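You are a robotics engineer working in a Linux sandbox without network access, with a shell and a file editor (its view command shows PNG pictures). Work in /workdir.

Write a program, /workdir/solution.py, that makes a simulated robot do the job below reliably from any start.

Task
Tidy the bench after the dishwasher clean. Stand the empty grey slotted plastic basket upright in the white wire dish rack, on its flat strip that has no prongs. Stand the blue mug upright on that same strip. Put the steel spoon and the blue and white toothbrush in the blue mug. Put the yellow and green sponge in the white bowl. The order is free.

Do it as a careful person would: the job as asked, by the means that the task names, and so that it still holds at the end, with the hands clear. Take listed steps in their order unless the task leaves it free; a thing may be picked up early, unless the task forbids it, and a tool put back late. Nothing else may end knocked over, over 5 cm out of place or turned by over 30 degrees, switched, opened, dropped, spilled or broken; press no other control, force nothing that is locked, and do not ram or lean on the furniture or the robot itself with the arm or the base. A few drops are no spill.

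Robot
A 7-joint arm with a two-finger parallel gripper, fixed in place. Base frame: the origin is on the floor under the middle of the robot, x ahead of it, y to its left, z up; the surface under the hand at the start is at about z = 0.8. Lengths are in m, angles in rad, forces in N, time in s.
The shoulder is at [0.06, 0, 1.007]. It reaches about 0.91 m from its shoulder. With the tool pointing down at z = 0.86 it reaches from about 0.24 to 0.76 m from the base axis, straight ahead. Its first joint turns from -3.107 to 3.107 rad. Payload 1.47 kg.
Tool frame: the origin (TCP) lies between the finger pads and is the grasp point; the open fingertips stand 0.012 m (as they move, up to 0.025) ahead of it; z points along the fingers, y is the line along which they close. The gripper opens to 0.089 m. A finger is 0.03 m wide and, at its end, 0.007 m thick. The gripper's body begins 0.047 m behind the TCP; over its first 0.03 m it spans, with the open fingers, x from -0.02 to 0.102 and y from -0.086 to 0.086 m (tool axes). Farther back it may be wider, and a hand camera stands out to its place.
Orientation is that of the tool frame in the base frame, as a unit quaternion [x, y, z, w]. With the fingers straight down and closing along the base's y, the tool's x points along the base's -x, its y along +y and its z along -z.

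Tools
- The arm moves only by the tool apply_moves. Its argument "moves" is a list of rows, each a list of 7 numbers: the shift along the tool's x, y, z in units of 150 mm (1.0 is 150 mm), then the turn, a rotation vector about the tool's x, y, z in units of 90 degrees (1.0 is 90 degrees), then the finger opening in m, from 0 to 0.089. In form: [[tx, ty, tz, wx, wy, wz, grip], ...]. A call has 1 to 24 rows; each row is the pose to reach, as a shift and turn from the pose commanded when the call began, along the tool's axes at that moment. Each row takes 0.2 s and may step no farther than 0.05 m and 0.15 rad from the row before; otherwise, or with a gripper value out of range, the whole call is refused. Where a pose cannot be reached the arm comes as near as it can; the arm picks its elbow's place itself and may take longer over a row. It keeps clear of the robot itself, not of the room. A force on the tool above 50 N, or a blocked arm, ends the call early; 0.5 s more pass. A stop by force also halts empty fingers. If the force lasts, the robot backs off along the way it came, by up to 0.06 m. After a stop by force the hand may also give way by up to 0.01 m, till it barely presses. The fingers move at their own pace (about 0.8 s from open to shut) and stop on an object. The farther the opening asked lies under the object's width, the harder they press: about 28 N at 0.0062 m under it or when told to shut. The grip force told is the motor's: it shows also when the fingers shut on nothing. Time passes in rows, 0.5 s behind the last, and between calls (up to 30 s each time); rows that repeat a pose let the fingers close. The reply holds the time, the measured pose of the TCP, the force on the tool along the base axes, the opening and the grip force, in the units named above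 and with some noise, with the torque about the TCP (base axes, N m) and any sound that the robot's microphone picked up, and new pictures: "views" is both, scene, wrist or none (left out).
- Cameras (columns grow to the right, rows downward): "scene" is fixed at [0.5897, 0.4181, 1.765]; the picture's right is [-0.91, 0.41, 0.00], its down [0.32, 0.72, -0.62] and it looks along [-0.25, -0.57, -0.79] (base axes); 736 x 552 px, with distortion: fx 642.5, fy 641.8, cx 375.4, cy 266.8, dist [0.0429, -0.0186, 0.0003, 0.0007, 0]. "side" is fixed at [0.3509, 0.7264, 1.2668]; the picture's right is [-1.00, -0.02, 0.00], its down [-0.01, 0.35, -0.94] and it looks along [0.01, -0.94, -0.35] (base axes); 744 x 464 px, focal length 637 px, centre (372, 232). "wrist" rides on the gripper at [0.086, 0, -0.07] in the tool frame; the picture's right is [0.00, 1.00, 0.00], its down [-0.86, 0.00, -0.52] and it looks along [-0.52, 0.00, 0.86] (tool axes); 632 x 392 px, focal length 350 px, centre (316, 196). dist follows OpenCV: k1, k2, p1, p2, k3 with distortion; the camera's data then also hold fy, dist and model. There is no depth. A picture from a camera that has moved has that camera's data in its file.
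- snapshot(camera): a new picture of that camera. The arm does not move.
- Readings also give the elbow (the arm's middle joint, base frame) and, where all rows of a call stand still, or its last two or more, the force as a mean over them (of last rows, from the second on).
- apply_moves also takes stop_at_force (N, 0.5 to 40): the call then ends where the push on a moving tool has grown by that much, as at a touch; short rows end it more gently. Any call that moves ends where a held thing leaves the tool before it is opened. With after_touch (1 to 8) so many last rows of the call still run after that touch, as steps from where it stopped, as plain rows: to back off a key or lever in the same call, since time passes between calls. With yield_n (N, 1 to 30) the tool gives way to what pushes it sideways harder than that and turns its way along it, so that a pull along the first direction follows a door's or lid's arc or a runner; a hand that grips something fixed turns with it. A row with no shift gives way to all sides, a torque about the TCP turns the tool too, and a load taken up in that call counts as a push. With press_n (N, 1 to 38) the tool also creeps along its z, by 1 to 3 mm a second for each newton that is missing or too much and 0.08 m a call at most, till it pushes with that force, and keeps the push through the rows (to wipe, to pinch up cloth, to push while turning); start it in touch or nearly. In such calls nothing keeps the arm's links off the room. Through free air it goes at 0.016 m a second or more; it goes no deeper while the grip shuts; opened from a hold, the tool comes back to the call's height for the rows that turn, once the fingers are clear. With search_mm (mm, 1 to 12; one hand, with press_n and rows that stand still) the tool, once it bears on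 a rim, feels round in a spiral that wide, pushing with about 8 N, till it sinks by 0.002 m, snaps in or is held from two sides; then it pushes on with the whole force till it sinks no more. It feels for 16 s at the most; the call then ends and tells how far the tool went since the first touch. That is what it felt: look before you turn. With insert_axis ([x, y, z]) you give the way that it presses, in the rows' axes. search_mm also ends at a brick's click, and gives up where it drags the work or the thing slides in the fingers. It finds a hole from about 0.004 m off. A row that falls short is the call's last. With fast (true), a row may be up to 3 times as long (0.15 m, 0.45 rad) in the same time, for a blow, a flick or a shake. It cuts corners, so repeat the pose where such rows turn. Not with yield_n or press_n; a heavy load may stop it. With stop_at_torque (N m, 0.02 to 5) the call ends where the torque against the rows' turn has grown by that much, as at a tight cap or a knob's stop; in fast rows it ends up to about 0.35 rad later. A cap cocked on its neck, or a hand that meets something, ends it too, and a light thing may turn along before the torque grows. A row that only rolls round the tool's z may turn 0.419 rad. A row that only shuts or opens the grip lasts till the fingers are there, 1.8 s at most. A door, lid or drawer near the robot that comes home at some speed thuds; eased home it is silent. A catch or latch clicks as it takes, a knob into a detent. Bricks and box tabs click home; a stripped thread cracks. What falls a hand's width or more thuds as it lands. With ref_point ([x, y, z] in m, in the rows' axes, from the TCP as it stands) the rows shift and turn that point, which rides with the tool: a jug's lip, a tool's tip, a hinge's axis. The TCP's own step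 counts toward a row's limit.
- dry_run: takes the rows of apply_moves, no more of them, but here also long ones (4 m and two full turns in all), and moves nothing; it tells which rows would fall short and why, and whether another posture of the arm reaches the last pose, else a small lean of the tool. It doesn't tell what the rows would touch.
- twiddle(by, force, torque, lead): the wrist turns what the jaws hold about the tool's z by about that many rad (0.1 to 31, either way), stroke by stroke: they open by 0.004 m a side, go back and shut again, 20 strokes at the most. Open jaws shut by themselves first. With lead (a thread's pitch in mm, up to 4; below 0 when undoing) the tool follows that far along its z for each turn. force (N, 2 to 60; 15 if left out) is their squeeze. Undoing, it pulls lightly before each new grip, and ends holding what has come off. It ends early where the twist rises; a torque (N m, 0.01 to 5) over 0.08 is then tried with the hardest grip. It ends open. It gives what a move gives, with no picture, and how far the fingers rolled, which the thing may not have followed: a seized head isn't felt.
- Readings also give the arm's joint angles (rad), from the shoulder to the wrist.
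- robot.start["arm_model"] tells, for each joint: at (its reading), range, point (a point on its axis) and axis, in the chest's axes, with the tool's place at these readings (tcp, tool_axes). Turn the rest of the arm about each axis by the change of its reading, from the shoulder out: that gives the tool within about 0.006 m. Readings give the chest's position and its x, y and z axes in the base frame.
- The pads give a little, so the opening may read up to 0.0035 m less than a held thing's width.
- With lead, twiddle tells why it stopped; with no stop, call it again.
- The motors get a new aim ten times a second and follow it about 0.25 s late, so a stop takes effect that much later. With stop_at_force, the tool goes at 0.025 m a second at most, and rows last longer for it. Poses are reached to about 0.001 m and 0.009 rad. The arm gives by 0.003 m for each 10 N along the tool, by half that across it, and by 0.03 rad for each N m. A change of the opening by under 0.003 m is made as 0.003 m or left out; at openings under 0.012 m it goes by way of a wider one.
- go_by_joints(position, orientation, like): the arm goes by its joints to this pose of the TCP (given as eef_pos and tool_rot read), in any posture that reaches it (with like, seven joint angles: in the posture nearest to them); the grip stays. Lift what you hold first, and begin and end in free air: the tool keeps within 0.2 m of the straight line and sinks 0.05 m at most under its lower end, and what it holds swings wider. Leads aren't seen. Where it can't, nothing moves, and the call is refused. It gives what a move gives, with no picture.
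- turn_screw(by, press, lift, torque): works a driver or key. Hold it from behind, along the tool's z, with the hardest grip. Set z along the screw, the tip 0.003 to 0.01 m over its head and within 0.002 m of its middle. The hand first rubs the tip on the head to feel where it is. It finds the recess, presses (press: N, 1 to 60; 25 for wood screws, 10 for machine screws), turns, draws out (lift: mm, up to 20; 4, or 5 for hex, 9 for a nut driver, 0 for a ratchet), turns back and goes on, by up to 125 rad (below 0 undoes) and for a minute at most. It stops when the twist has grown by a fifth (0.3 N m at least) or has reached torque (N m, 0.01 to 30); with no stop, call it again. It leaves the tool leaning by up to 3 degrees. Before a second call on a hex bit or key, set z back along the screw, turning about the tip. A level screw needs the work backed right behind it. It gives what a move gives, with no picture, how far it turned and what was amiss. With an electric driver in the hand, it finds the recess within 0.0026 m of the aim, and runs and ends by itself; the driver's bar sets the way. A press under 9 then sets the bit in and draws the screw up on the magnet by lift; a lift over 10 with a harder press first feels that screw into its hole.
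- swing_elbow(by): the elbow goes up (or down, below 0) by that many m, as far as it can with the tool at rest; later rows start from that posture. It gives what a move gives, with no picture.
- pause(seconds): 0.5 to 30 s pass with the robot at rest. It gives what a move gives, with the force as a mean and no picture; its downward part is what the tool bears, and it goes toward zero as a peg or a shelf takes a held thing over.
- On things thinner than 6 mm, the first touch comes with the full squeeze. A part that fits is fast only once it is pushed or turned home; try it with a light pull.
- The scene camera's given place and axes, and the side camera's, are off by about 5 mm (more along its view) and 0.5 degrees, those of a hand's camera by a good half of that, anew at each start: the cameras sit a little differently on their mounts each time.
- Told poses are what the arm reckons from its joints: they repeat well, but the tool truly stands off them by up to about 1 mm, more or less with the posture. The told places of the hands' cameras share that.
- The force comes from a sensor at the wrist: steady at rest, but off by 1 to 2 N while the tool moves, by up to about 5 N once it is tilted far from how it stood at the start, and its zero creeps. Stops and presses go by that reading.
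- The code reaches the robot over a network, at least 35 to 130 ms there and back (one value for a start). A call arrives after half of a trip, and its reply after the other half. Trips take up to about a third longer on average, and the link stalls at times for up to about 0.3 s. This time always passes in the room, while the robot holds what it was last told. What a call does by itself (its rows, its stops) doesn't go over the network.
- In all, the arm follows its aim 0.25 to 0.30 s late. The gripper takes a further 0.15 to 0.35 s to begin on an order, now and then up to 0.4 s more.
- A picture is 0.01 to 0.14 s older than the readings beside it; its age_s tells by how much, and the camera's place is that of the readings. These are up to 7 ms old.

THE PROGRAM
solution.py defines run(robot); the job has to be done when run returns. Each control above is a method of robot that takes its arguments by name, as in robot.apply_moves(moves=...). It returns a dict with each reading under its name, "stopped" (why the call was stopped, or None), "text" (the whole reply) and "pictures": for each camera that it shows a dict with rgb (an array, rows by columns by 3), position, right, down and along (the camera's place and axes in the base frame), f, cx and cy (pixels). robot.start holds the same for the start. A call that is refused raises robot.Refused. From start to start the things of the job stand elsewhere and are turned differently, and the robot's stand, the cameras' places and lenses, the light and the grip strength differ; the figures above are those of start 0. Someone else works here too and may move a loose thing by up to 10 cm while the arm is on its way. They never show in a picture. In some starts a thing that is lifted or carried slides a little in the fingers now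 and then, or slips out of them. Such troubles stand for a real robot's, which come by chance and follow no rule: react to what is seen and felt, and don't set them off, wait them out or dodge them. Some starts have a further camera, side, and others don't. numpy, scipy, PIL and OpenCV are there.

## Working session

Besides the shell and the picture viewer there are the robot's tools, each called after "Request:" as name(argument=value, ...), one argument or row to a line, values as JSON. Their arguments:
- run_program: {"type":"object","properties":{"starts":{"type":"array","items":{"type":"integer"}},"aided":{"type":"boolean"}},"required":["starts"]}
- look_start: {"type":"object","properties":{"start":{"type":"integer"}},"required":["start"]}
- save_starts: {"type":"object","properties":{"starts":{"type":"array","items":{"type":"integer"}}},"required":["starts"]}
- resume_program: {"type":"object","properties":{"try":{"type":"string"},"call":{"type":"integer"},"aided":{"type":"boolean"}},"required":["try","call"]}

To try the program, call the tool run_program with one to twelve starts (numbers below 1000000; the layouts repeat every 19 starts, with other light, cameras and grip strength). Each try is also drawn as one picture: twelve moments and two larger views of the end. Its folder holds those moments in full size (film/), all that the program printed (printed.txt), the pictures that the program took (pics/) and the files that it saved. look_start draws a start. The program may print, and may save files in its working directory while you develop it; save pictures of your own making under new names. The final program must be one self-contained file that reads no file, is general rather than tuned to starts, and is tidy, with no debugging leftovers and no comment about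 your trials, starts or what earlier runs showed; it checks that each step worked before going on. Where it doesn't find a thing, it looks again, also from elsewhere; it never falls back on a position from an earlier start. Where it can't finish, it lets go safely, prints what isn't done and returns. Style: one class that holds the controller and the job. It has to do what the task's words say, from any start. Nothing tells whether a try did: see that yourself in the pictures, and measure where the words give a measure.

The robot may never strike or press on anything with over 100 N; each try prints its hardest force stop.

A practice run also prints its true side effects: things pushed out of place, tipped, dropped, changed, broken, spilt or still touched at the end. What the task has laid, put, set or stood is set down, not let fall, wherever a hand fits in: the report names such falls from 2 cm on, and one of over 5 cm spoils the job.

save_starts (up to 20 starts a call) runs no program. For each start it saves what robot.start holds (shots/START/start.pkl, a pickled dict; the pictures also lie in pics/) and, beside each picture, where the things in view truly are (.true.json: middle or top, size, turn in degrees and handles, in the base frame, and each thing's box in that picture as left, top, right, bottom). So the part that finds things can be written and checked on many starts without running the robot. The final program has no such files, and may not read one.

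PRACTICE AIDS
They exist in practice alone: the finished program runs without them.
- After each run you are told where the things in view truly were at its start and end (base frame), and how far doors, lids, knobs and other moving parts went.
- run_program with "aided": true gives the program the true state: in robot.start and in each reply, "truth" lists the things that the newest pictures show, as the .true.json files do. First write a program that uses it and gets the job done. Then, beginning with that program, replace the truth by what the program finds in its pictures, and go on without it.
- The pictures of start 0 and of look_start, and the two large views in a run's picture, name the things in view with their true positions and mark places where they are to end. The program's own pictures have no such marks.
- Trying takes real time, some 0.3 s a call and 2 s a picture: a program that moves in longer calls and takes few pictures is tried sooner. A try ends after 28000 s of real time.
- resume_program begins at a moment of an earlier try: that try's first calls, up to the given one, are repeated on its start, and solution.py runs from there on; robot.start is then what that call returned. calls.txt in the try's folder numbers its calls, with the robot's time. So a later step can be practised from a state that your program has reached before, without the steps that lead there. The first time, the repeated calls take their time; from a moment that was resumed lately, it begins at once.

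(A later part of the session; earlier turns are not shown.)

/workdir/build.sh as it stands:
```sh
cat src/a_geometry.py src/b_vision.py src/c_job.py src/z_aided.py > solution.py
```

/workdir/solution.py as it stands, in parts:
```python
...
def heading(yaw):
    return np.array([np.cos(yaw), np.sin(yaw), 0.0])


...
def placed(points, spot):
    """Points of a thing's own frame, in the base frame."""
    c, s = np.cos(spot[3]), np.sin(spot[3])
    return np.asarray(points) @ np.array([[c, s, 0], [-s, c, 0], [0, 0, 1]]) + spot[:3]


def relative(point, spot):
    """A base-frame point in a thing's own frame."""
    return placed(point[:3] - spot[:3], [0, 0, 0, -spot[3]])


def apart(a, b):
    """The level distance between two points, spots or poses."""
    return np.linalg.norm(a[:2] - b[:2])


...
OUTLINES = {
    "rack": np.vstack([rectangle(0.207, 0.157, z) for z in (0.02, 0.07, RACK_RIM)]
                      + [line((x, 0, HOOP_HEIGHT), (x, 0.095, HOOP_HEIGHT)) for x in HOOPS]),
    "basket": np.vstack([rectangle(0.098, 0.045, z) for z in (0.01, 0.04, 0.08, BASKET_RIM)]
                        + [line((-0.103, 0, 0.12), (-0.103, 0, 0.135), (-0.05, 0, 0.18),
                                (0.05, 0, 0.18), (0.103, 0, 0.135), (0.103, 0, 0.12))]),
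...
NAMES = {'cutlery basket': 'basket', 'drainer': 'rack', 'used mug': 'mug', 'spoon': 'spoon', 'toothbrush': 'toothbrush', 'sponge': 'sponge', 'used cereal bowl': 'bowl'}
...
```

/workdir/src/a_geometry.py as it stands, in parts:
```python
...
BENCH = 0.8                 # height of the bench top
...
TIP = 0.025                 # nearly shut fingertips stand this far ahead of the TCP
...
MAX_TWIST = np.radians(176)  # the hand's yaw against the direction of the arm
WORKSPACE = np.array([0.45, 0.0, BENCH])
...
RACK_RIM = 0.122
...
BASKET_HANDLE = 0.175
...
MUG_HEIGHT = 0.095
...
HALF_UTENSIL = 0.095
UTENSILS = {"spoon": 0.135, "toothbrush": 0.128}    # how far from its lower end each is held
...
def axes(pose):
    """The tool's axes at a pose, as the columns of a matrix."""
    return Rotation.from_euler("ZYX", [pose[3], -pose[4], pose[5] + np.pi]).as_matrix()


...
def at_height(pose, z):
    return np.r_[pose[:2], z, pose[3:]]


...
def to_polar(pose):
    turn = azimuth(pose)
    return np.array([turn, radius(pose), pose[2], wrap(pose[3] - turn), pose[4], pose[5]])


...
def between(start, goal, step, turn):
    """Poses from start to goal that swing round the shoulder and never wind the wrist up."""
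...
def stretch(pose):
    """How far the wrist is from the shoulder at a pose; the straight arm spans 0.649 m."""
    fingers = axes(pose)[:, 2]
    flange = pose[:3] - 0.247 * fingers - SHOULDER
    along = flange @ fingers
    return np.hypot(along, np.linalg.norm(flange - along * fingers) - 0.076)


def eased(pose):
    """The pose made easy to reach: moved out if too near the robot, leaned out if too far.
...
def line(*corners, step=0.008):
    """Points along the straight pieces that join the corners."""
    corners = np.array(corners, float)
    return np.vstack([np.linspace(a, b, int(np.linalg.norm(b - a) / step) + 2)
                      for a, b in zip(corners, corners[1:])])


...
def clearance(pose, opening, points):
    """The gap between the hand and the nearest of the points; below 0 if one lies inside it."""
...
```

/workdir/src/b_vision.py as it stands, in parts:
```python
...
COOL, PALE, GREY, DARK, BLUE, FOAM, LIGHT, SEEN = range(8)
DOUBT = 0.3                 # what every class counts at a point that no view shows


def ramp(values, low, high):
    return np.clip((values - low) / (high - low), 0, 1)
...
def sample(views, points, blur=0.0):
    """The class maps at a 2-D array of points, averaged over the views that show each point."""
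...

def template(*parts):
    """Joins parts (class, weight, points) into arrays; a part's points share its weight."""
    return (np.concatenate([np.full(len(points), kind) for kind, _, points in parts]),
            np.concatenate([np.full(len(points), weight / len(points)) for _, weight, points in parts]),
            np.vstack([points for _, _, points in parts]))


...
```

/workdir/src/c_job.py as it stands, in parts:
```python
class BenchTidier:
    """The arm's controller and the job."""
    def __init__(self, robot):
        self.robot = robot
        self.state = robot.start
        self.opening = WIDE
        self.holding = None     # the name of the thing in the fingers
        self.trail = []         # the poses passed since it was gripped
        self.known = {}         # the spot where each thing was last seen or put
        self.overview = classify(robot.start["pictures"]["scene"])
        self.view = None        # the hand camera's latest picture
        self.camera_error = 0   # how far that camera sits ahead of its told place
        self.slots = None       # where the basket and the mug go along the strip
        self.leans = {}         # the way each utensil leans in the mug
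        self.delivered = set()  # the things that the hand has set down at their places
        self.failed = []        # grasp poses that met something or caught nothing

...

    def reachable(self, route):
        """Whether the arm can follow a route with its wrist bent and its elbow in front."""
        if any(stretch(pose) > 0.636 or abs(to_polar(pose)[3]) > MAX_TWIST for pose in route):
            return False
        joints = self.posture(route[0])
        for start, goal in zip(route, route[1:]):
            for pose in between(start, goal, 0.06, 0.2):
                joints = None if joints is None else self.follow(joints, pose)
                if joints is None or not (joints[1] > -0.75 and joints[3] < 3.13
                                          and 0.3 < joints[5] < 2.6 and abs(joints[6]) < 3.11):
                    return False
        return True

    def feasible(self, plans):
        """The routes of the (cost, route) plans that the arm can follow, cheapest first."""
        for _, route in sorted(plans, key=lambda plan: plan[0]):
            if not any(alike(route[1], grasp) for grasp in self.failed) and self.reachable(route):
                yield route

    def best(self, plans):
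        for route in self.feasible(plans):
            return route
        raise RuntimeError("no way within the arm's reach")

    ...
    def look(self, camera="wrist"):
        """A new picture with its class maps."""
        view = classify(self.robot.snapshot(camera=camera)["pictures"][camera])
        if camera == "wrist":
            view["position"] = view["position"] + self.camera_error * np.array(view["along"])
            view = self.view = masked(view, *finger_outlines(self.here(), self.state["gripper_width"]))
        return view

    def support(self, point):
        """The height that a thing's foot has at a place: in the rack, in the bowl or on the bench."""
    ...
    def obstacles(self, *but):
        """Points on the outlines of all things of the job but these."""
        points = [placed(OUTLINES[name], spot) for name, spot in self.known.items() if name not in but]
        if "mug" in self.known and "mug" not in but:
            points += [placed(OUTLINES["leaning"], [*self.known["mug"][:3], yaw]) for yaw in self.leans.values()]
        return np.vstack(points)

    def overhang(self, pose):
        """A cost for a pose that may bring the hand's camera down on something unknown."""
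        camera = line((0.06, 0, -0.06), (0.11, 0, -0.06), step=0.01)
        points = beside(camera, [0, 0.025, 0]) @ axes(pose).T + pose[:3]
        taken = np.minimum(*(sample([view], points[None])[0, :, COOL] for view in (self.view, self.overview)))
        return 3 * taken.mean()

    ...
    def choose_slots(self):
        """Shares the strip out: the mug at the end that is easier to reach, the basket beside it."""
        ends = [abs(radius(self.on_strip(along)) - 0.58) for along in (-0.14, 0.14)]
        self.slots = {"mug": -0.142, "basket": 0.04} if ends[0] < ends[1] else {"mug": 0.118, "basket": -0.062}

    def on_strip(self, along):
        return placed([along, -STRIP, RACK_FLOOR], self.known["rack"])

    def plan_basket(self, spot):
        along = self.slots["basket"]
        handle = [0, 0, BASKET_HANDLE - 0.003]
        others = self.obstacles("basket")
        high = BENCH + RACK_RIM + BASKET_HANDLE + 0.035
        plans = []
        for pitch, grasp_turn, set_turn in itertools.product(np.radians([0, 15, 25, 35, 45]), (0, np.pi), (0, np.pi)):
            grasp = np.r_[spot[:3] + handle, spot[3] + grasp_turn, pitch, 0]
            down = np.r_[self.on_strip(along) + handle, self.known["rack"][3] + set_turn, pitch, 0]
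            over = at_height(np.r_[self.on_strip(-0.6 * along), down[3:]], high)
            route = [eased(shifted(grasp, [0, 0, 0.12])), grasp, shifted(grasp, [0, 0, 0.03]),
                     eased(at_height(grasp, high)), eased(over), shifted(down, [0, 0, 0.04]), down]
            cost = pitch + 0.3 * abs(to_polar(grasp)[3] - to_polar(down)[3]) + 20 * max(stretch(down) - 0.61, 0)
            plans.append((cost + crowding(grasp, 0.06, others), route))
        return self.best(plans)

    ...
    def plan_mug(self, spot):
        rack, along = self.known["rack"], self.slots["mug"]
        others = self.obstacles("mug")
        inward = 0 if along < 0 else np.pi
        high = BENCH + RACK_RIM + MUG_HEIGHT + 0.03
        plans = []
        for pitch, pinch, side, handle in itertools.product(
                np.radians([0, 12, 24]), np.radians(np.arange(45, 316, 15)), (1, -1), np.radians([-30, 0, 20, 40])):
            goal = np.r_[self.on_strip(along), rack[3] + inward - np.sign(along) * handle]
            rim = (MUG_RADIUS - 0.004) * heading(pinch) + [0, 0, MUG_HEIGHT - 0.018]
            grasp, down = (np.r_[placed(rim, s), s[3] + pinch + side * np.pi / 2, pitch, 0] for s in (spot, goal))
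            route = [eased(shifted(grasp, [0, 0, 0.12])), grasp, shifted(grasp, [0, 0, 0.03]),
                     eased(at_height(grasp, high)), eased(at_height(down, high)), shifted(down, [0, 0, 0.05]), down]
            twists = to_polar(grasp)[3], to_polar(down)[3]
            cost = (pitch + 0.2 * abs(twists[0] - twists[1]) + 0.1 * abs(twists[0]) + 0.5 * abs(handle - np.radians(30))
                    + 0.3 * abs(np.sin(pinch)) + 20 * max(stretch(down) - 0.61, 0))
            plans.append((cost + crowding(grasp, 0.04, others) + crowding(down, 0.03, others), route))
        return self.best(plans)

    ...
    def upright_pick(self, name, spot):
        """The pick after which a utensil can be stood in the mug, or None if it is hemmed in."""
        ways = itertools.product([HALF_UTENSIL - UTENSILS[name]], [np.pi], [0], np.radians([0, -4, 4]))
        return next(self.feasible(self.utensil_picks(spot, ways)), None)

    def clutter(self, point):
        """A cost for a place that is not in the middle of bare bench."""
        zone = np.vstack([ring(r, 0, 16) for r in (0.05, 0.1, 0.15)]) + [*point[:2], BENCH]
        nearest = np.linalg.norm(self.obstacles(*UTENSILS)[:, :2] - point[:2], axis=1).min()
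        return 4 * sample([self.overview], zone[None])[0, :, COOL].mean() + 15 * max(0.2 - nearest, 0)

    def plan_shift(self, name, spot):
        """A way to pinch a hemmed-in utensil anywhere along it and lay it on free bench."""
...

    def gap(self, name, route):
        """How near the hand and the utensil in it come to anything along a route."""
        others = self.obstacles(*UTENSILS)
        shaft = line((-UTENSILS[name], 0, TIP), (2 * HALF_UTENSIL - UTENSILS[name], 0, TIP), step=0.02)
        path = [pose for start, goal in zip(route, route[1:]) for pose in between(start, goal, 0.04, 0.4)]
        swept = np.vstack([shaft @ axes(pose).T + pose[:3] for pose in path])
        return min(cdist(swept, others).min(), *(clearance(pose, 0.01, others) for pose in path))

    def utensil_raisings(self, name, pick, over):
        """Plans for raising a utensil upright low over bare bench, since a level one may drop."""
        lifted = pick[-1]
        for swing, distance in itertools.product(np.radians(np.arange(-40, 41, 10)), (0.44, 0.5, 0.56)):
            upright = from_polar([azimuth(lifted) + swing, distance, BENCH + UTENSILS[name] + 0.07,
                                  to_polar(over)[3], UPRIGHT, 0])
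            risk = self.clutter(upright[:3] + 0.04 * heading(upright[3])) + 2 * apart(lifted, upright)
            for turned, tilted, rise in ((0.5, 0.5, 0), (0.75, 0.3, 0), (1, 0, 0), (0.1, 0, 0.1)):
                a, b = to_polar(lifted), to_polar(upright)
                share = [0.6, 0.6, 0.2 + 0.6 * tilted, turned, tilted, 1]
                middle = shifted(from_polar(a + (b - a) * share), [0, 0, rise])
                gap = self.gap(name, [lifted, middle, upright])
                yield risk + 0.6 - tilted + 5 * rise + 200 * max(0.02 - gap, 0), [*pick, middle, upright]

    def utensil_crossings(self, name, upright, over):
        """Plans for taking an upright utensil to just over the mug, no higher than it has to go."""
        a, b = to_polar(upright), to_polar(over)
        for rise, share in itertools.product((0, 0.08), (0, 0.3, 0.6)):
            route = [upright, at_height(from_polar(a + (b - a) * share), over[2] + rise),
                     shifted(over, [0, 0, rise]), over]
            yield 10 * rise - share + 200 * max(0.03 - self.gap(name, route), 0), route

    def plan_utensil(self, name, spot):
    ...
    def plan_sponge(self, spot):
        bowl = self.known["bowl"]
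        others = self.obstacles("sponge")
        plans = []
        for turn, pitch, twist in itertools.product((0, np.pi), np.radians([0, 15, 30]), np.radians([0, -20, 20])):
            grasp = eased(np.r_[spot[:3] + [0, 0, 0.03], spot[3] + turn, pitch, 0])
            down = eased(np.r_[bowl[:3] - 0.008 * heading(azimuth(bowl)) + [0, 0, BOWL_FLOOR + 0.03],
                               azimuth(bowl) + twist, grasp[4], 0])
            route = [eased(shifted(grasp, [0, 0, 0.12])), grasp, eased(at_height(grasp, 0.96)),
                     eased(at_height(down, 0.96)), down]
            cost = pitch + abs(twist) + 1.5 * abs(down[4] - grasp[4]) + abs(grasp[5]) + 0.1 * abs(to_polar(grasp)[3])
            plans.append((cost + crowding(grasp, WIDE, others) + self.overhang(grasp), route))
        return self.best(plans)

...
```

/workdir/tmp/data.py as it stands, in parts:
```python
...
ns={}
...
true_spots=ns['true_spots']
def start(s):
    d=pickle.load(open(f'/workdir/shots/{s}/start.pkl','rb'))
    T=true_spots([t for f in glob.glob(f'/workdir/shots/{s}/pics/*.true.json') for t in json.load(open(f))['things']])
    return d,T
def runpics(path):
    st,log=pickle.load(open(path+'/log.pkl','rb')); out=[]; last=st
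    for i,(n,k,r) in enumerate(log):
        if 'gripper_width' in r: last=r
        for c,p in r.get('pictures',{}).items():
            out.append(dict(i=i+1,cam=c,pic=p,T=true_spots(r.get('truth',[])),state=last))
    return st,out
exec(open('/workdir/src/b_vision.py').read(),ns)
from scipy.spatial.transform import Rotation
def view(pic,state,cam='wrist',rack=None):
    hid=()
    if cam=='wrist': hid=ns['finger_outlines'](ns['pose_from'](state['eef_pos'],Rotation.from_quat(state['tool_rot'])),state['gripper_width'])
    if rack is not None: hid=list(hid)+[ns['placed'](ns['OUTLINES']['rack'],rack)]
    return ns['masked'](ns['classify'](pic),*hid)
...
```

View /workdir/tmp/a.jpg

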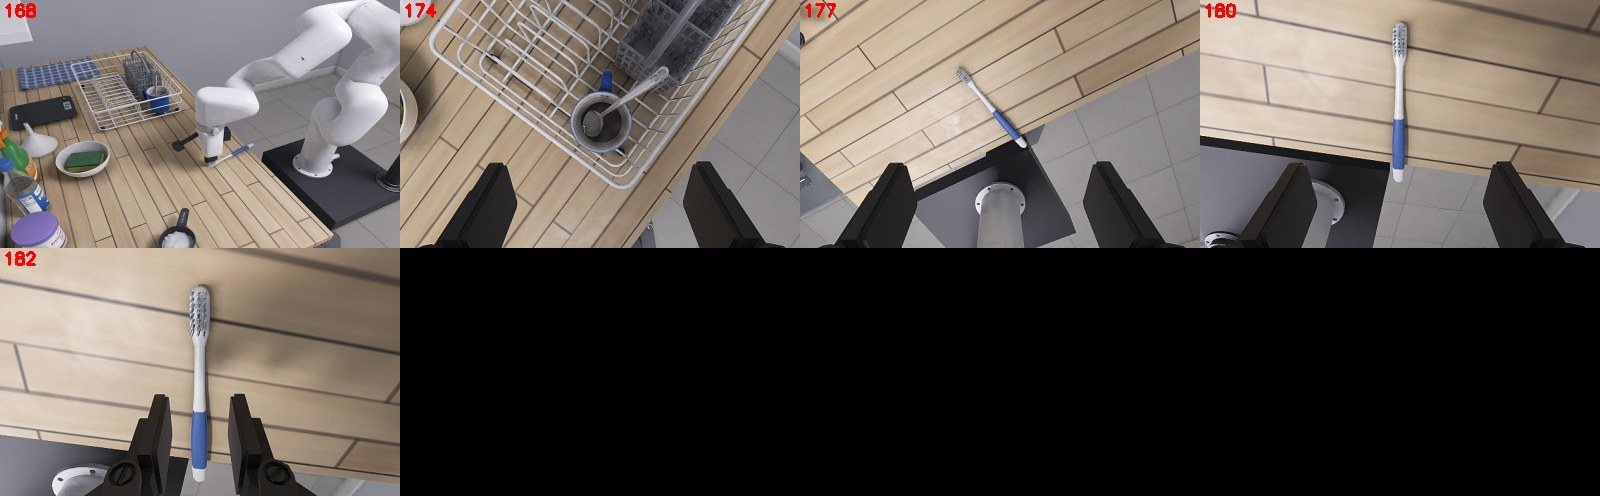

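```bash
cd /workdir && cp -r src src_011 && python3 - <<'E'
import re
p='src/c_job.py'; s=open(p).read()
def rep(a,b,n=1):
    global s
    assert s.count(a)>=1,a
    if n==1: assert s.count(a)==1,a
    s=s.replace(a,b)
rep('''        self.view = None        # the hand camera's latest picture
''','''        self.bare = bare_bench(self.overview)   # where some picture has shown the bench's wood
        self.view = None        # the hand camera's latest picture
''')
rep('''    def reachable(self, route):
        """Whether the arm can follow a route with its wrist bent and its elbow in front."""
        if any(stretch(pose) > 0.636 or abs(to_polar(pose)[3]) > MAX_TWIST for pose in route):
''','''    def reachable(self, route, strained):
        """Whether the arm can follow a route with its wrist bent and its elbow in front."""
        span, bend = (0.645, 0.15) if strained else (0.636, 0.3)
        if any(stretch(pose) > span or abs(to_polar(pose)[3]) > MAX_TWIST for pose in route):
''')
rep("and 0.3 < joints[5] < 2.6","and bend < joints[5] < 2.6")
rep('''    def feasible(self, plans):''','''    def feasible(self, plans, strained=False):''')
rep("and self.reachable(route):","and self.reachable(route, strained):")
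rep('''        for route in self.feasible(plans):
            return route
        raise RuntimeError("no way within''','''        """The cheapest route that the arm follows with ease, or failing that at its limits."""
        for route in itertools.chain(self.feasible(plans), self.feasible(plans, strained=True)):
            return route
        raise RuntimeError("no way within''')
rep('''self.state["gripper_width"]))
        return view
''','''self.state["gripper_width"]))
        self.bare = np.maximum(self.bare, bare_bench(view))
        return view
''')
rep('''    def overhang(self, pose):''','''    def skyline(self, name, start, goal):
        """The height of the tallest thing that a carried one has to pass over."""
        way = np.array(between(np.r_[start[:3], 0, 0, 0], np.r_[goal[:3], 0, 0, 0], 0.03, np.pi))
        others = self.obstacles(name)
        return others[cdist(others[:, :2], way[:, :2]).min(axis=1) < 0.06, 2].max(initial=BENCH)

    def covered(self, points):
        """The share of the points under which no picture has shown bare bench."""
        cells = np.round((points - GRID[0, 0])[:, :2] / GRID_STEP).astype(int)
        return 1 - self.bare[tuple(np.clip(cells, 0, len(GRID) - 1).T)].mean()

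    def overhang(self, pose):''')
rep('''        high = BENCH + RACK_RIM + BASKET_HANDLE + 0.035
''','''        high = self.skyline("basket", spot, self.on_strip(-0.6 * along)) + BASKET_HANDLE + 0.035
''')
rep("np.radians([0, 15, 25, 35, 45]), (0, np.pi), (0, np.pi))","np.radians([0, 15, 25, 30, 35, 40, 45]), (0, np.pi), (0, np.pi))")
rep('''        high = BENCH + RACK_RIM + MUG_HEIGHT + 0.03
''','''        high = self.skyline("mug", spot, self.on_strip(along)) + MUG_HEIGHT + 0.03
''')
rep("return 4 * sample([self.overview], zone[None])[0, :, COOL].mean() + 15","return 4 * self.covered(zone) + 15")
rep('''        others = self.obstacles("sponge")
''','''        others = self.obstacles("sponge")
        high = self.skyline("sponge", spot, bowl) + 0.09
''')
rep("eased(at_height(grasp, 0.96))","eased(at_height(grasp, high))")
rep("eased(at_height(down, 0.96))","eased(at_height(down, high))")
rep('''    def gap(self, name, route):
        """How near the hand and the utensil in it come to anything along a route."""
        others = self.obstacles(*UTENSILS)
        shaft = line((-UTENSILS[name], 0, TIP), (2 * HALF_UTENSIL - UTENSILS[name], 0, TIP), step=0.02)
        path = [pose for start, goal in zip(route, route[1:]) for pose in between(start, goal, 0.04, 0.4)]
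        swept = np.vstack([shaft @ axes(pose).T + pose[:3] for pose in path])
        return min(cdist(swept, others).min(), *(clearance(pose, 0.01, others) for pose in path))
''','''    def hazard(self, name, route, margin):
        """A cost for taking a utensil along a route near other things or low over unknown ones."""
        others = self.obstacles(*UTENSILS)
        shaft = line((-UTENSILS[name], 0, TIP), (2 * HALF_UTENSIL - UTENSILS[name], 0, TIP), step=0.02)
        path = [pose for start, goal in zip(route, route[1:]) for pose in between(start, goal, 0.04, 0.4)]
        swept = np.vstack([shaft @ axes(pose).T + pose[:3] for pose in path])
        gap = min(cdist(swept, others).min(), *(clearance(pose, 0.01, others) for pose in path))
        low = swept[swept[:, 2] < BENCH + 0.1]
        return 200 * max(margin - gap, 0) + 0.1 * len(low) * self.covered(low) if len(low) else 0
''')
open(p,'w').write(s)
p='src/b_vision.py'; s=open(p).read()
rep('''def template(*parts):''','''def bare_bench(view):
    """For each point of the grid, how surely the view shows the bench's wood there."""
    return 1 - np.minimum(sample([view], GRID)[..., [COOL, DARK, FOAM]].sum(axis=-1), 1)


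def template(*parts):''')
rep('''DOUBT = 0.3                 # what every class counts at a point that no view shows
''','''DOUBT = 0.3                 # what every class counts at a point that no view shows
GRID_STEP = 0.01
GRID = WORKSPACE + GRID_STEP * np.dstack([*np.mgrid[-80:81, -80:81], np.zeros((161, 161))])
''')
open(p,'w').write(s)
E
cat > tmp/baremap.py <<'E'
import sys; sys.path.insert(0,'tmp')
from data import *
ims=[]
for d,upto in [('runs/011_start37',100),('runs/011_start52',115),('runs/011_start53',115),('runs/011_start51',115)]:
    st,pics=runpics(d)
    bare=ns['bare_bench'](ns['classify'](st['pictures']['scene'])); b0=bare.copy()
    for p in pics:
        if p['i']<=upto: bare=np.maximum(bare,ns['bare_bench'](view(p['pic'],p['state'],p['cam'])))
    ims.append(np.vstack([b0[::-1,::-1],bare[::-1,::-1]]))
cv2.imwrite('tmp/a.png',cv2.resize((np.hstack(ims)*255).astype(np.uint8),None,fx=2,fy=2,interpolation=0))
E
python3 tmp/baremap.py
```

```text
(no output)
```

View /workdir/tmp/a.png

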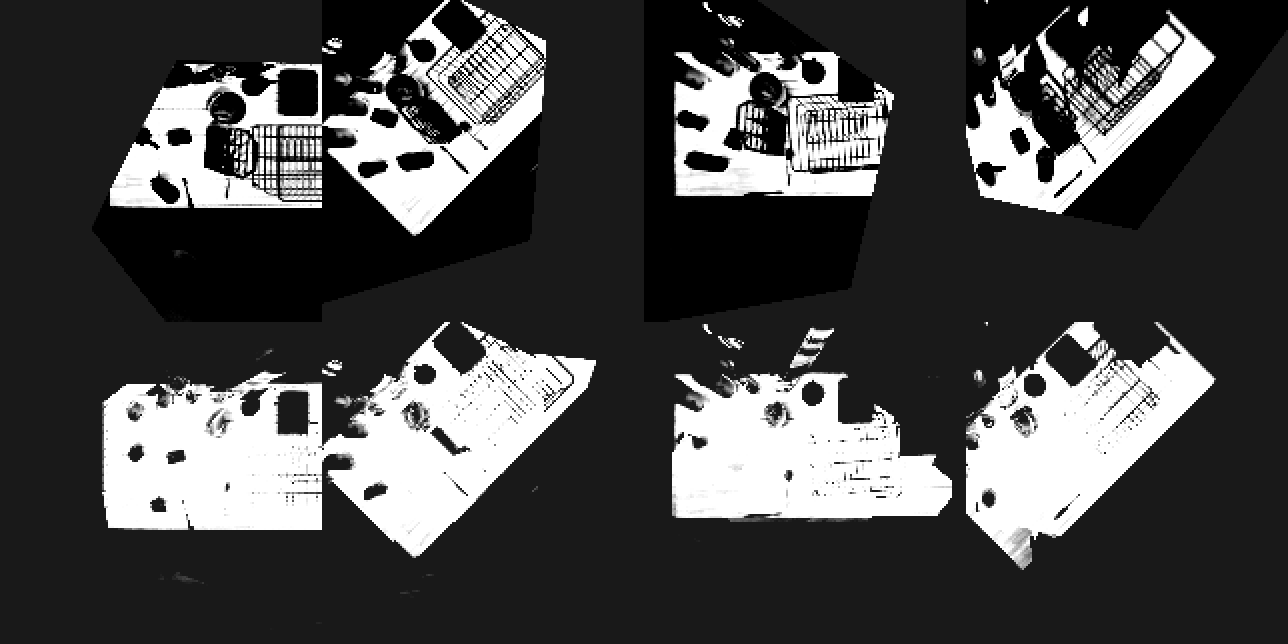

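```bash
cd /workdir && python3 - <<'E'
p='src/c_job.py'; s=open(p).read()
def rep(a,b):
    global s
    assert s.count(a)==1,a
    s=s.replace(a,b)
rep('''        """The share of the points under which no picture has shown bare bench."""''','''        """For each point, 1 if no picture has shown bare bench under it."""''')
rep("len(GRID) - 1).T)].mean()","len(GRID) - 1).T)]")
rep("4 * self.covered(zone) +","4 * self.covered(zone).mean() +")
rep('''        low = swept[swept[:, 2] < BENCH + 0.1]
        return 200 * max(margin - gap, 0) + 0.1 * len(low) * self.covered(low) if len(low) else 0
''','''        return 200 * max(margin - gap, 0) + 0.1 * self.covered(swept[swept[:, 2] < BENCH + 0.1]).sum()
''')
rep('''                gap = self.gap(name, [lifted, middle, upright])
                yield risk + 0.6 - tilted + 5 * rise + 200 * max(0.02 - gap, 0), [*pick, middle, upright]
''','''                hazard = self.hazard(name, [lifted, middle, upright], 0.02)
                yield risk + hazard - tilted + 5 * rise, [*pick, middle, upright]
''')
rep("yield 10 * rise - share + 200 * max(0.03 - self.gap(name, route), 0), route","yield self.hazard(name, route, 0.03) + 10 * rise - share, route")
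open(p,'w').write(s)
p='src/b_vision.py'; s=open(p).read()
rep('''    return 1 - np.minimum(sample([view], GRID)[..., [COOL, DARK, FOAM]].sum(axis=-1), 1)
''','''    other = sample([view], GRID)[..., [COOL, DARK, FOAM]].sum(axis=-1)
    return 1 - cv2.dilate(np.minimum(other, 1), np.ones((3, 3)))
''')
open(p,'w').write(s)
E
sh build.sh; python3 tmp/baremap.py
cat > tmp/plantest2.py <<'E'
# planning under measurement noise and nudges; checks the raising against the true clutter
import sys,glob,json,pickle,time
sys.path.insert(0,'/workdir'); sys.path.insert(0,'/workdir/tmp')
from solution import *
from multiprocessing import Pool
import data
class R: pass
def one(d):
    st,pics=data.runpics(d); s=int(d.split('start')[1])
    rng=np.random.default_rng(s+int(sys.argv[2])); out=[]
    r=R(); r.start=st
    things=[t for f in glob.glob(f'shots/{s%19}/pics/*.true.json') for t in json.load(open(f))['things']]
    T=true_spots(things)
    other={t['name']:t for t in things if t['name'] not in NAMES and 'centre' in t and .8<t['centre'][2]<1.0 and 'size' in t and max(t['size'][:2])<.3}
    j=BenchTidier(r); bare=j.bare
    for p in pics[:22]: bare=np.maximum(bare,bare_bench(data.view(p['pic'],p['state'],p['cam'])))
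    for trial in range(int(sys.argv[3])):
        j=BenchTidier(r); j.bare=bare; j.view=j.overview
        j.known={n:v+np.r_[rng.normal(0,.003,2),0,rng.normal(0,.01)] for n,v in T.items()}
        who='-'
        if trial:
            for _ in range(50):
                who=rng.choice(['basket','mug','sponge','spoon','toothbrush','bowl'])
                c=j.known[who]+np.r_[rng.uniform(.04,.1)*heading(rng.uniform(0,7)),rng.uniform(-.4,.4)]
                pts=placed(OUTLINES[who],c)
                if cdist(pts[:,:2],j.obstacles(who)[:,:2]).min()>.01 and relative(c,T['rack'])[1]>-.24 and all(apart(c,np.array(t['centre']))>.11 for t in other.values()): j.known[who]=c; break
        j.choose_slots()
        for n,f in [('basket',j.plan_basket),('mug',j.plan_mug),('sponge',j.plan_sponge),('spoon',lambda p:j.plan_utensil('spoon',p)),('toothbrush',lambda p:j.plan_utensil('toothbrush',p))]:
            try:
                if n in UTENSILS and j.upright_pick(n,j.known[n]) is None:
                    route=j.plan_shift(n,j.known[n]); j.known[n]=j.known[n]+np.r_[route[3][:3]-route[2][:3],0]; out.append(f'shift:{n[:2]}({who[:3]})')
                route=f(j.known[n])
                if n=='basket': j.known[n]=np.r_[j.on_strip(j.slots[n]),j.known['rack'][3]]
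                elif n=='mug': j.known[n]=np.r_[j.on_strip(j.slots[n]),j.known[n][3]+route[-1][3]-route[1][3]]
                elif n=='sponge': j.known[n]=j.known['bowl']+[0,0,.025,0]
                else:
                    shaft=line((-UTENSILS[n],0,TIP),(.06,0,TIP),step=.02)
                    path=[p for a,b in zip(route[2:],route[3:-2]) for p in between(a,b,.02,.2)]
                    sw=np.vstack([shaft@axes(p).T+p[:3] for p in path])
                    for k,t in other.items():
                        c=np.array(t['centre']); top=2*c[2]-.8
                        g=np.hypot(np.maximum(np.linalg.norm(sw[:,:2]-c[:2],axis=1)-.035,0),np.maximum(sw[:,2]-top,0)).min()
                        if g<.02: out.append(f'NEAR:{n[:2]}-{k}({who[:3]}){g*1000:.0f}')
                    j.known.pop(n); j.leans[n]=route[-1][3]
            except RuntimeError as e: out.append(f'FAIL:{n}({who},{j.known[n].round(2)}) {str(e)[:22]}')
    return s,out
if __name__=='__main__':
    ds={}
    for d in sorted(glob.glob(sys.argv[1])): ds[int(d.split('start')[1])%19]=d
    with Pool() as P:
        for s,out in P.imap(one,[ds[k] for k in sorted(ds)]): print(s%19,s,*out,flush=True)
E
nproc; time python3 tmp/plantest2.py 'runs/0[01][018]_*' 0 6 2>&1 | cut -c1-300 | tail -22
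```

```text
2
0 38
1 39
2 40
3 41
4 42
5 43
6 44
7 45
8 46 shift:sp(spo)
9 47
/workdir/solution.py:987: UserWarning: Gimbal lock detected. Setting third angle to zero since it is not possible to uniquely determine all angles.
  eased(at_height(down, high)), down]
10 48
11 49 FAIL:sponge(bowl,[0.6  0.47 0.8  0.28]) no way within the arm'
12 50
13 51 FAIL:sponge(bowl,[0.54 0.53 0.8  0.49]) no way within the arm'
14 52 FAIL:sponge(bowl,[0.64 0.47 0.8  1.14]) no way within the arm'
15 53
16 54 shift:sp(spo) shift:sp(spo)
17 55
18 56
real	3m33.493s
user	6m30.319s
sys	0m1.038s
```

View /workdir/tmp/a.png

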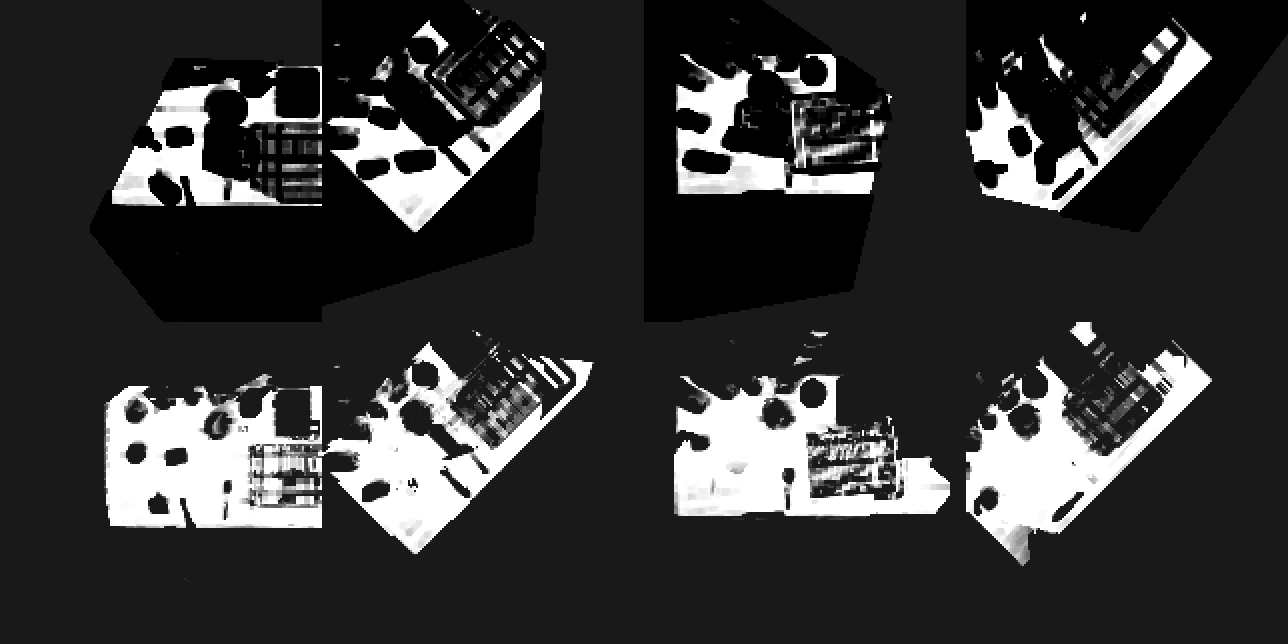

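Request:
run_program(
  starts=[52,37,57,58,59,60,61,62,63,64,65,71],
  aided=true,
)

```text
start 52: the program ran to its end; ended at 285 s after 163 calls; force stops 0; side effects: none; picture: runs/012_start52/film.png
truly, at the start (base frame, m): cutlery basket middle [0.623, 0.196, 0.891], turned -50.0 degrees; drainer top [0.797, -0.151, 0.824], turned -45.0 degrees; used mug middle [0.442, 0.294, 0.847], turned 77.0 degrees; spoon middle [0.555, 0.038, 0.809], turned 41.0 degrees; toothbrush middle [0.438, 0.133, 0.808], turned 45.0 degrees; sponge middle [0.642, 0.465, 0.816]; used cereal bowl middle [0.764, 0.325, 0.834], turned -45.0 degrees; measuring cup middle [0.401, 0.481, 0.828], turned -80.0 degrees
truly, at the end (base frame, m): cutlery basket middle [0.827, -0.176, 0.915], turned -135.0 degrees; drainer top [0.797, -0.151, 0.824], turned -45.0 degrees; used mug middle [0.718, -0.049, 0.871], turned 0.0 degrees; spoon middle [0.719, -0.069, 0.907], turned 123.0 degrees; toothbrush middle [0.71, -0.057, 0.919], turned -51.0 degrees; sponge middle [0.76, 0.326, 0.841]; used cereal bowl middle [0.764, 0.325, 0.834], turned -45.0 degrees
truly, parts that move: spray bottle trigger turns from 0 (shut) to 20 (open) degrees: -0 at the start, -0 to -0 on the way, -0 at the end; left bench drawer slides from 0 (shut) to 420 (open) mm: 0 at the start, 0 to 0 on the way, 0 at the end; right bench drawer slides from 0 (shut) to 420 (open) mm: 0 at the start, 0 to 0 on the way, 0 at the end; kitchen scale tare button slides from 0 (shut) to 2 (open) mm: -0 at the start, -0 to -0 on the way, -0 at the end

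start 37: the program ran to its end; ended at 616 s after 351 calls; force stops 0; side effects: none; picture: runs/012_start37/film.png
truly, at the start (base frame, m): cutlery basket middle [0.529, -0.252, 0.891], turned -95.0 degrees; drainer top [0.407, -0.62, 0.824], turned -90.0 degrees; used mug middle [0.352, 0.038, 0.847], turned 55.0 degrees; spoon middle [0.369, -0.316, 0.809], turned -4.0 degrees; toothbrush middle [0.288, -0.123, 0.808], turned 14.0 degrees; sponge middle [0.581, -0.067, 0.816]; used cereal bowl middle [0.72, -0.26, 0.834], turned -90.0 degrees; dish rack middle [0.49, -0.62, 0.863], turned -90.0 degrees
truly, at the end (base frame, m): cutlery basket middle [0.407, -0.662, 0.915], turned -180.0 degrees; drainer top [0.407, -0.62, 0.824], turned -90.0 degrees; used mug middle [0.395, -0.481, 0.871], turned -54.0 degrees; spoon middle [0.389, -0.494, 0.909], turned 121.0 degrees; toothbrush middle [0.407, -0.487, 0.913], turned 112.0 degrees; sponge middle [0.718, -0.259, 0.841]; used cereal bowl middle [0.72, -0.26, 0.834], turned -90.0 degrees; measuring cup middle [0.574, 0.107, 0.828], turned -125.0 degrees
truly, parts that move: kitchen scale tare button slides from 0 (shut) to 2 (open) mm: -0 at the start, -0 to -0 on the way, -0 at the end; spray bottle trigger turns from 0 (shut) to 20 (open) degrees: -0 at the start, -0 to -0 on the way, -0 at the end; left bench drawer slides from 0 (shut) to 420 (open) mm: 0 at the start, 0 to 0 on the way, 0 at the end; right bench drawer slides from 0 (shut) to 420 (open) mm: 0 at the start, 0 to 0 on the way, 0 at the end

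start 57: the program ran to its end; ended at 336 s after 192 calls; force stops 0; side effects: none; picture: runs/012_start57/film.png
truly, at the start (base frame, m): cutlery basket middle [0.529, -0.202, 0.891], turned -95.0 degrees; drainer top [0.407, -0.57, 0.824], turned -90.0 degrees; used mug middle [0.349, 0.114, 0.847], turned -55.0 degrees; spoon middle [0.369, -0.266, 0.809], turned -4.0 degrees; toothbrush middle [0.309, -0.174, 0.808], turned -27.0 degrees; sponge middle [0.558, -0.043, 0.816]; used cereal bowl middle [0.718, -0.065, 0.834], turned 175.0 degrees; measuring cup middle [0.574, 0.157, 0.828], turned -125.0 degrees
truly, at the end (base frame, m): cutlery basket middle [0.405, -0.643, 0.915], turned -180.0 degrees; drainer top [0.407, -0.57, 0.824], turned -90.0 degrees; used mug middle [0.413, -0.445, 0.871], turned -64.0 degrees; spoon middle [0.399, -0.456, 0.907], turned 83.0 degrees; toothbrush middle [0.404, -0.44, 0.918], turned -92.0 degrees; sponge middle [0.712, -0.064, 0.842]; used cereal bowl middle [0.718, -0.065, 0.834], turned 175.0 degrees; measuring cup middle [0.574, 0.157, 0.828], turned -125.0 degrees; lid middle [0.87, -0.1, 1.027], turned -90.0 degrees; mug middle [0.83, -0.15, 1.427], turned -140.0 degrees
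truly, parts that move: kitchen scale tare button slides from 0 (shut) to 2 (open) mm: -0 at the start, -0 to -0 on the way, -0 at the end; spray bottle trigger turns from 0 (shut) to 20 (open) degrees: -0 at the start, -0 to -0 on the way, -0 at the end

start 58: the program ran to its end; ended at 405 s after 235 calls; force stops 0; side effects: none; picture: runs/012_start58/film.png
truly, at the start (base frame, m): cutlery basket middle [0.588, 0.302, 0.891], turned -50.0 degrees; drainer top [0.761, -0.045, 0.824], turned -45.0 degrees; used mug middle [0.22, 0.321, 0.847], turned -85.0 degrees; spoon middle [0.52, 0.144, 0.809], turned 41.0 degrees; toothbrush middle [0.386, 0.184, 0.808], turned -44.0 degrees; sponge middle [0.535, 0.523, 0.816]; used cereal bowl middle [0.726, 0.466, 0.834], turned -45.0 degrees
truly, at the end (base frame, m): cutlery basket middle [0.792, -0.078, 0.915], turned -135.0 degrees; drainer top [0.761, -0.045, 0.824], turned -45.0 degrees; used mug middle [0.673, 0.057, 0.871], turned -17.0 degrees; spoon middle [0.668, 0.039, 0.907], turned 113.0 degrees; toothbrush middle [0.686, 0.029, 0.907], turned 136.0 degrees; sponge middle [0.721, 0.462, 0.842]; used cereal bowl middle [0.726, 0.466, 0.834], turned -44.0 degrees
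truly, parts that move: spray bottle trigger turns from 0 (shut) to 20 (open) degrees: -0 at the start, -0 to -0 on the way, -0 at the end; left bench drawer slides from 0 (shut) to 420 (open) mm: 0 at the start, 0 to 0 on the way, 0 at the end; right bench drawer slides from 0 (shut) to 420 (open) mm: 0 at the start, 0 to 0 on the way, 0 at the end; kitchen scale tare button slides from 0 (shut) to 2 (open) mm: -0 at the start, -0 to -0 on the way, -0 at the end

start 59: the program ran to its end; ended at 296 s after 167 calls; force stops 0; side effects: none; picture: runs/012_start59/film.png
truly, at the start (base frame, m): cutlery basket middle [0.623, 0.337, 0.891], turned -50.0 degrees; drainer top [0.797, -0.009, 0.824], turned -45.0 degrees; used mug middle [0.281, 0.442, 0.847], turned -5.0 degrees; spoon middle [0.555, 0.179, 0.809], turned 41.0 degrees; toothbrush middle [0.451, 0.204, 0.808], turned 71.0 degrees; sponge middle [0.578, 0.451, 0.816]; used cereal bowl middle [0.763, 0.467, 0.834], turned -45.0 degrees
truly, at the end (base frame, m): cutlery basket middle [0.825, -0.043, 0.915], turned -135.0 degrees; drainer top [0.797, -0.009, 0.824], turned -45.0 degrees; used mug middle [0.704, 0.091, 0.871], turned -26.0 degrees; spoon middle [0.696, 0.073, 0.908], turned 109.0 degrees; toothbrush middle [0.691, 0.092, 0.919], turned -40.0 degrees; sponge middle [0.774, 0.474, 0.844]; used cereal bowl middle [0.763, 0.467, 0.834], turned -45.0 degrees
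truly, parts that move: spray bottle trigger turns from 0 (shut) to 20 (open) degrees: -0 at the start, -0 to -0 on the way, -0 at the end; left bench drawer slides from 0 (shut) to 420 (open) mm: 0 at the start, 0 to 0 on the way, 0 at the end; kitchen scale tare button slides from 0 (shut) to 2 (open) mm: -0 at the start, -0 to -0 on the way, -0 at the end; right bench drawer slides from 0 (shut) to 420 (open) mm: 0 at the start, 0 to 0 on the way, 0 at the end

start 60: the program ran to its end; ended at 329 s after 191 calls; force stops 0; side effects: none; picture: runs/012_start60/film.png
truly, at the start (base frame, m): cutlery basket middle [0.552, 0.337, 0.891], turned -50.0 degrees; drainer top [0.726, -0.009, 0.824], turned -45.0 degrees; used mug middle [0.201, 0.445, 0.847], turned -97.0 degrees; spoon middle [0.484, 0.179, 0.809], turned 41.0 degrees; toothbrush middle [0.376, 0.39, 0.808], turned 67.0 degrees; sponge middle [0.551, 0.556, 0.816]; used cereal bowl middle [0.693, 0.467, 0.834], turned -45.0 degrees
truly, at the end (base frame, m): cutlery basket middle [0.755, -0.037, 0.915], turned -135.0 degrees; drainer top [0.726, -0.009, 0.824], turned -45.0 degrees; used mug middle [0.64, 0.091, 0.871], turned -19.0 degrees; spoon middle [0.642, 0.078, 0.907], turned 136.0 degrees; toothbrush middle [0.633, 0.091, 0.919], turned -37.0 degrees; sponge middle [0.687, 0.467, 0.841]; used cereal bowl middle [0.693, 0.467, 0.834], turned -45.0 degrees
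truly, parts that move: kitchen scale tare button slides from 0 (shut) to 2 (open) mm: -0 at the start, -0 to -0 on the way, -0 at the end; spray bottle trigger turns from 0 (shut) to 20 (open) degrees: -0 at the start, -0 to -0 on the way, -0 at the end; left bench drawer slides from 0 (shut) to 420 (open) mm: 0 at the start, 0 to 0 on the way, 0 at the end; right bench drawer slides from 0 (shut) to 420 (open) mm: 0 at the start, 0 to 0 on the way, 0 at the end

start 61: the program ran to its end; ended at 301 s after 174 calls; force stops 0; side effects: none; picture: runs/012_start61/film.png
truly, at the start (base frame, m): cutlery basket middle [0.529, -0.302, 0.891], turned -95.0 degrees; drainer top [0.407, -0.67, 0.824], turned -90.0 degrees; used mug middle [0.323, -0.04, 0.847], turned -75.0 degrees; spoon middle [0.369, -0.366, 0.809], turned -4.0 degrees; toothbrush middle [0.287, -0.189, 0.808], turned 11.0 degrees; sponge middle [0.586, -0.184, 0.816]; used cereal bowl middle [0.74, -0.229, 0.834], turned -83.0 degrees
truly, at the end (base frame, m): cutlery basket middle [0.407, -0.706, 0.915], turned 180.0 degrees; drainer top [0.407, -0.67, 0.824], turned -90.0 degrees; used mug middle [0.416, -0.543, 0.871], turned -67.0 degrees; spoon middle [0.405, -0.553, 0.907], turned 76.0 degrees; toothbrush middle [0.413, -0.539, 0.919], turned -96.0 degrees; sponge middle [0.739, -0.226, 0.841]; used cereal bowl middle [0.74, -0.229, 0.834], turned -83.0 degrees; measuring cup middle [0.574, 0.057, 0.828], turned -125.0 degrees; baking soda lid middle [0.8, 0.08, 0.895], turned -90.0 degrees
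truly, parts that move: spray bottle trigger turns from 0 (shut) to 20 (open) degrees: -0 at the start, -0 to -0 on the way, -0 at the end; left bench drawer slides from 0 (shut) to 420 (open) mm: 0 at the start, 0 to 0 on the way, 0 at the end; kitchen scale tare button slides from 0 (shut) to 2 (open) mm: -0 at the start, -0 to -0 on the way, -0 at the end; right bench drawer slides from 0 (shut) to 420 (open) mm: 0 at the start, 0 to 0 on the way, 0 at the end

start 62: the program ran to its end; ended at 299 s after 167 calls; force stops 0; side effects: none; picture: runs/012_start62/film.png
truly, at the start (base frame, m): cutlery basket middle [0.529, -0.252, 0.891], turned -95.0 degrees; drainer top [0.407, -0.62, 0.824], turned -90.0 degrees; used mug middle [0.385, 0.092, 0.847], turned -156.0 degrees; spoon middle [0.369, -0.316, 0.809], turned -4.0 degrees; toothbrush middle [0.324, -0.225, 0.808], turned 19.0 degrees; sponge middle [0.533, -0.118, 0.816]; used cereal bowl middle [0.72, -0.26, 0.834], turned -90.0 degrees; measuring cup middle [0.574, 0.107, 0.828], turned -125.0 degrees
truly, at the end (base frame, m): cutlery basket middle [0.407, -0.659, 0.915], turned 180.0 degrees; drainer top [0.407, -0.62, 0.824], turned -90.0 degrees; used mug middle [0.417, -0.488, 0.871], turned -66.0 degrees; spoon middle [0.391, -0.492, 0.907], turned 56.0 degrees; toothbrush middle [0.422, -0.492, 0.915], turned -92.0 degrees; sponge middle [0.717, -0.255, 0.842]; used cereal bowl middle [0.72, -0.26, 0.834], turned -90.0 degrees; measuring cup middle [0.574, 0.107, 0.828], turned -125.0 degrees
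truly, parts that move: kitchen scale tare button slides from 0 (shut) to 2 (open) mm: -0 at the start, -0 to -0 on the way, -0 at the end; spray bottle trigger turns from 0 (shut) to 20 (open) degrees: -0 at the start, -0 to -0 on the way, -0 at the end

start 63: the program ran to its end; ended at 300 s after 179 calls; force stops 0; side effects: none; picture: runs/012_start63/film.png
truly, at the start (base frame, m): cutlery basket middle [0.588, 0.302, 0.891], turned -50.0 degrees; drainer top [0.761, -0.044, 0.824], turned -45.0 degrees; used mug middle [0.334, 0.317, 0.847], turned -77.0 degrees; spoon middle [0.52, 0.144, 0.809], turned 41.0 degrees; toothbrush middle [0.42, 0.128, 0.808], turned 61.0 degrees; sponge middle [0.499, 0.339, 0.816]; used cereal bowl middle [0.756, 0.423, 0.834], turned -133.0 degrees
truly, at the end (base frame, m): cutlery basket middle [0.791, -0.074, 0.915], turned -135.0 degrees; drainer top [0.761, -0.044, 0.824], turned -45.0 degrees; used mug middle [0.677, 0.052, 0.871], turned -22.0 degrees; spoon middle [0.676, 0.037, 0.907], turned 127.0 degrees; toothbrush middle [0.669, 0.052, 0.918], turned -43.0 degrees; sponge middle [0.755, 0.425, 0.841]; used cereal bowl middle [0.756, 0.423, 0.834], turned -133.0 degrees
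truly, parts that move: kitchen scale tare button slides from 0 (shut) to 2 (open) mm: -0 at the start, -0 to -0 on the way, -0 at the end; spray bottle trigger turns from 0 (shut) to 20 (open) degrees: -0 at the start, -0 to -0 on the way, -0 at the end; left bench drawer slides from 0 (shut) to 420 (open) mm: 0 at the start, 0 to 0 on the way, 0 at the end; right bench drawer slides from 0 (shut) to 420 (open) mm: 0 at the start, 0 to 0 on the way, 0 at the end

start 64: the program ran to its end; ended at 314 s after 173 calls; force stops 0; side effects: none; picture: runs/012_start64/film.png
truly, at the start (base frame, m): cutlery basket middle [0.552, 0.267, 0.891], turned -50.0 degrees; drainer top [0.726, -0.08, 0.824], turned -45.0 degrees; used mug middle [0.156, 0.396, 0.847], turned -11.0 degrees; spoon middle [0.484, 0.109, 0.809], turned 41.0 degrees; toothbrush middle [0.358, 0.151, 0.808], turned -139.0 degrees; sponge middle [0.551, 0.478, 0.816]; used cereal bowl middle [0.693, 0.396, 0.834], turned -45.0 degrees; measuring cup middle [0.33, 0.552, 0.828], turned -80.0 degrees
truly, at the end (base frame, m): cutlery basket middle [0.756, -0.111, 0.915], turned -135.0 degrees; drainer top [0.726, -0.08, 0.824], turned -45.0 degrees; used mug middle [0.641, 0.016, 0.871], turned -20.0 degrees; spoon middle [0.635, -0.003, 0.907], turned 121.0 degrees; toothbrush middle [0.636, 0.017, 0.918], turned -41.0 degrees; sponge middle [0.689, 0.395, 0.841]; used cereal bowl middle [0.693, 0.396, 0.834], turned -45.0 degrees
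truly, parts that move: kitchen scale tare button slides from 0 (shut) to 2 (open) mm: -0 at the start, -0 to -0 on the way, -0 at the end; spray bottle trigger turns from 0 (shut) to 20 (open) degrees: -0 at the start, -0 to -0 on the way, -0 at the end; left bench drawer slides from 0 (shut) to 420 (open) mm: 0 at the start, 0 to 0 on the way, 0 at the end; right bench drawer slides from 0 (shut) to 420 (open) mm: 0 at the start, 0 to 0 on the way, 0 at the end

start 65: the program ran to its end; ended at 677 s after 380 calls; force stops 0; side effects: none; picture: runs/012_start65/film.png
truly, at the start (base frame, m): cutlery basket middle [0.529, -0.202, 0.891], turned -95.0 degrees; drainer top [0.407, -0.57, 0.824], turned -90.0 degrees; used mug middle [0.461, -0.054, 0.847], turned -162.0 degrees; spoon middle [0.369, -0.266, 0.809], turned -4.0 degrees; toothbrush middle [0.303, -0.094, 0.808], turned 87.0 degrees; sponge middle [0.607, -0.067, 0.816]; used cereal bowl middle [0.741, -0.22, 0.834], turned 178.0 degrees; measuring cup middle [0.574, 0.157, 0.828], turned -125.0 degrees
truly, at the end (base frame, m): cutlery basket middle [0.393, -0.604, 0.915], turned -177.0 degrees; drainer top [0.407, -0.57, 0.824], turned -90.0 degrees; used mug middle [0.403, -0.444, 0.871], turned -95.0 degrees; spoon middle [0.381, -0.444, 0.908], turned 56.0 degrees; toothbrush middle [0.383, -0.417, 0.913], turned -170.0 degrees; sponge middle [0.741, -0.22, 0.841]; used cereal bowl middle [0.741, -0.22, 0.834], turned 178.0 degrees; measuring cup middle [0.574, 0.157, 0.828], turned -125.0 degrees; lid middle [0.87, -0.1, 1.027], turned -90.0 degrees
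truly, parts that move: spray bottle trigger turns from 0 (shut) to 20 (open) degrees: -0 at the start, -0 to -0 on the way, -0 at the end; kitchen scale tare button slides from 0 (shut) to 2 (open) mm: -0 at the start, -0 to -0 on the way, -0 at the end; left bench drawer slides from 0 (shut) to 420 (open) mm: 0 at the start, 0 to 0 on the way, 0 at the end; right bench drawer slides from 0 (shut) to 420 (open) mm: 0 at the start, 0 to 0 on the way, 0 at the end

start 71: the program ran to its end; ended at 290 s after 162 calls; force stops 0; side effects: none; picture: runs/012_start71/film.png
truly, at the start (base frame, m): cutlery basket middle [0.623, 0.196, 0.891], turned -50.0 degrees; drainer top [0.797, -0.15, 0.824], turned -45.0 degrees; used mug middle [0.441, 0.294, 0.847], turned 77.0 degrees; spoon middle [0.555, 0.038, 0.809], turned 41.0 degrees; toothbrush middle [0.438, 0.133, 0.808], turned 45.0 degrees; sponge middle [0.642, 0.466, 0.816]; used cereal bowl middle [0.764, 0.326, 0.834], turned -45.0 degrees
truly, at the end (base frame, m): cutlery basket middle [0.822, -0.18, 0.915], turned -135.0 degrees; used mug middle [0.709, -0.052, 0.871], turned -10.0 degrees; spoon middle [0.694, -0.076, 0.908], turned 109.0 degrees; toothbrush middle [0.696, -0.057, 0.92], turned -54.0 degrees; sponge middle [0.76, 0.325, 0.841]; used cereal bowl middle [0.764, 0.326, 0.834], turned -45.0 degrees
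truly, parts that move: spray bottle trigger turns from 0 (shut) to 20 (open) degrees: -0 at the start, -0 to -0 on the way, -0 at the end; left bench drawer slides from 0 (shut) to 420 (open) mm: 0 at the start, 0 to 0 on the way, 0 at the end; kitchen scale tare button slides from 0 (shut) to 2 (open) mm: -0 at the start, -0 to -0 on the way, -0 at the end; right bench drawer slides from 0 (shut) to 420 (open) mm: 0 at the start, 0 to 0 on the way, 0 at the end
```

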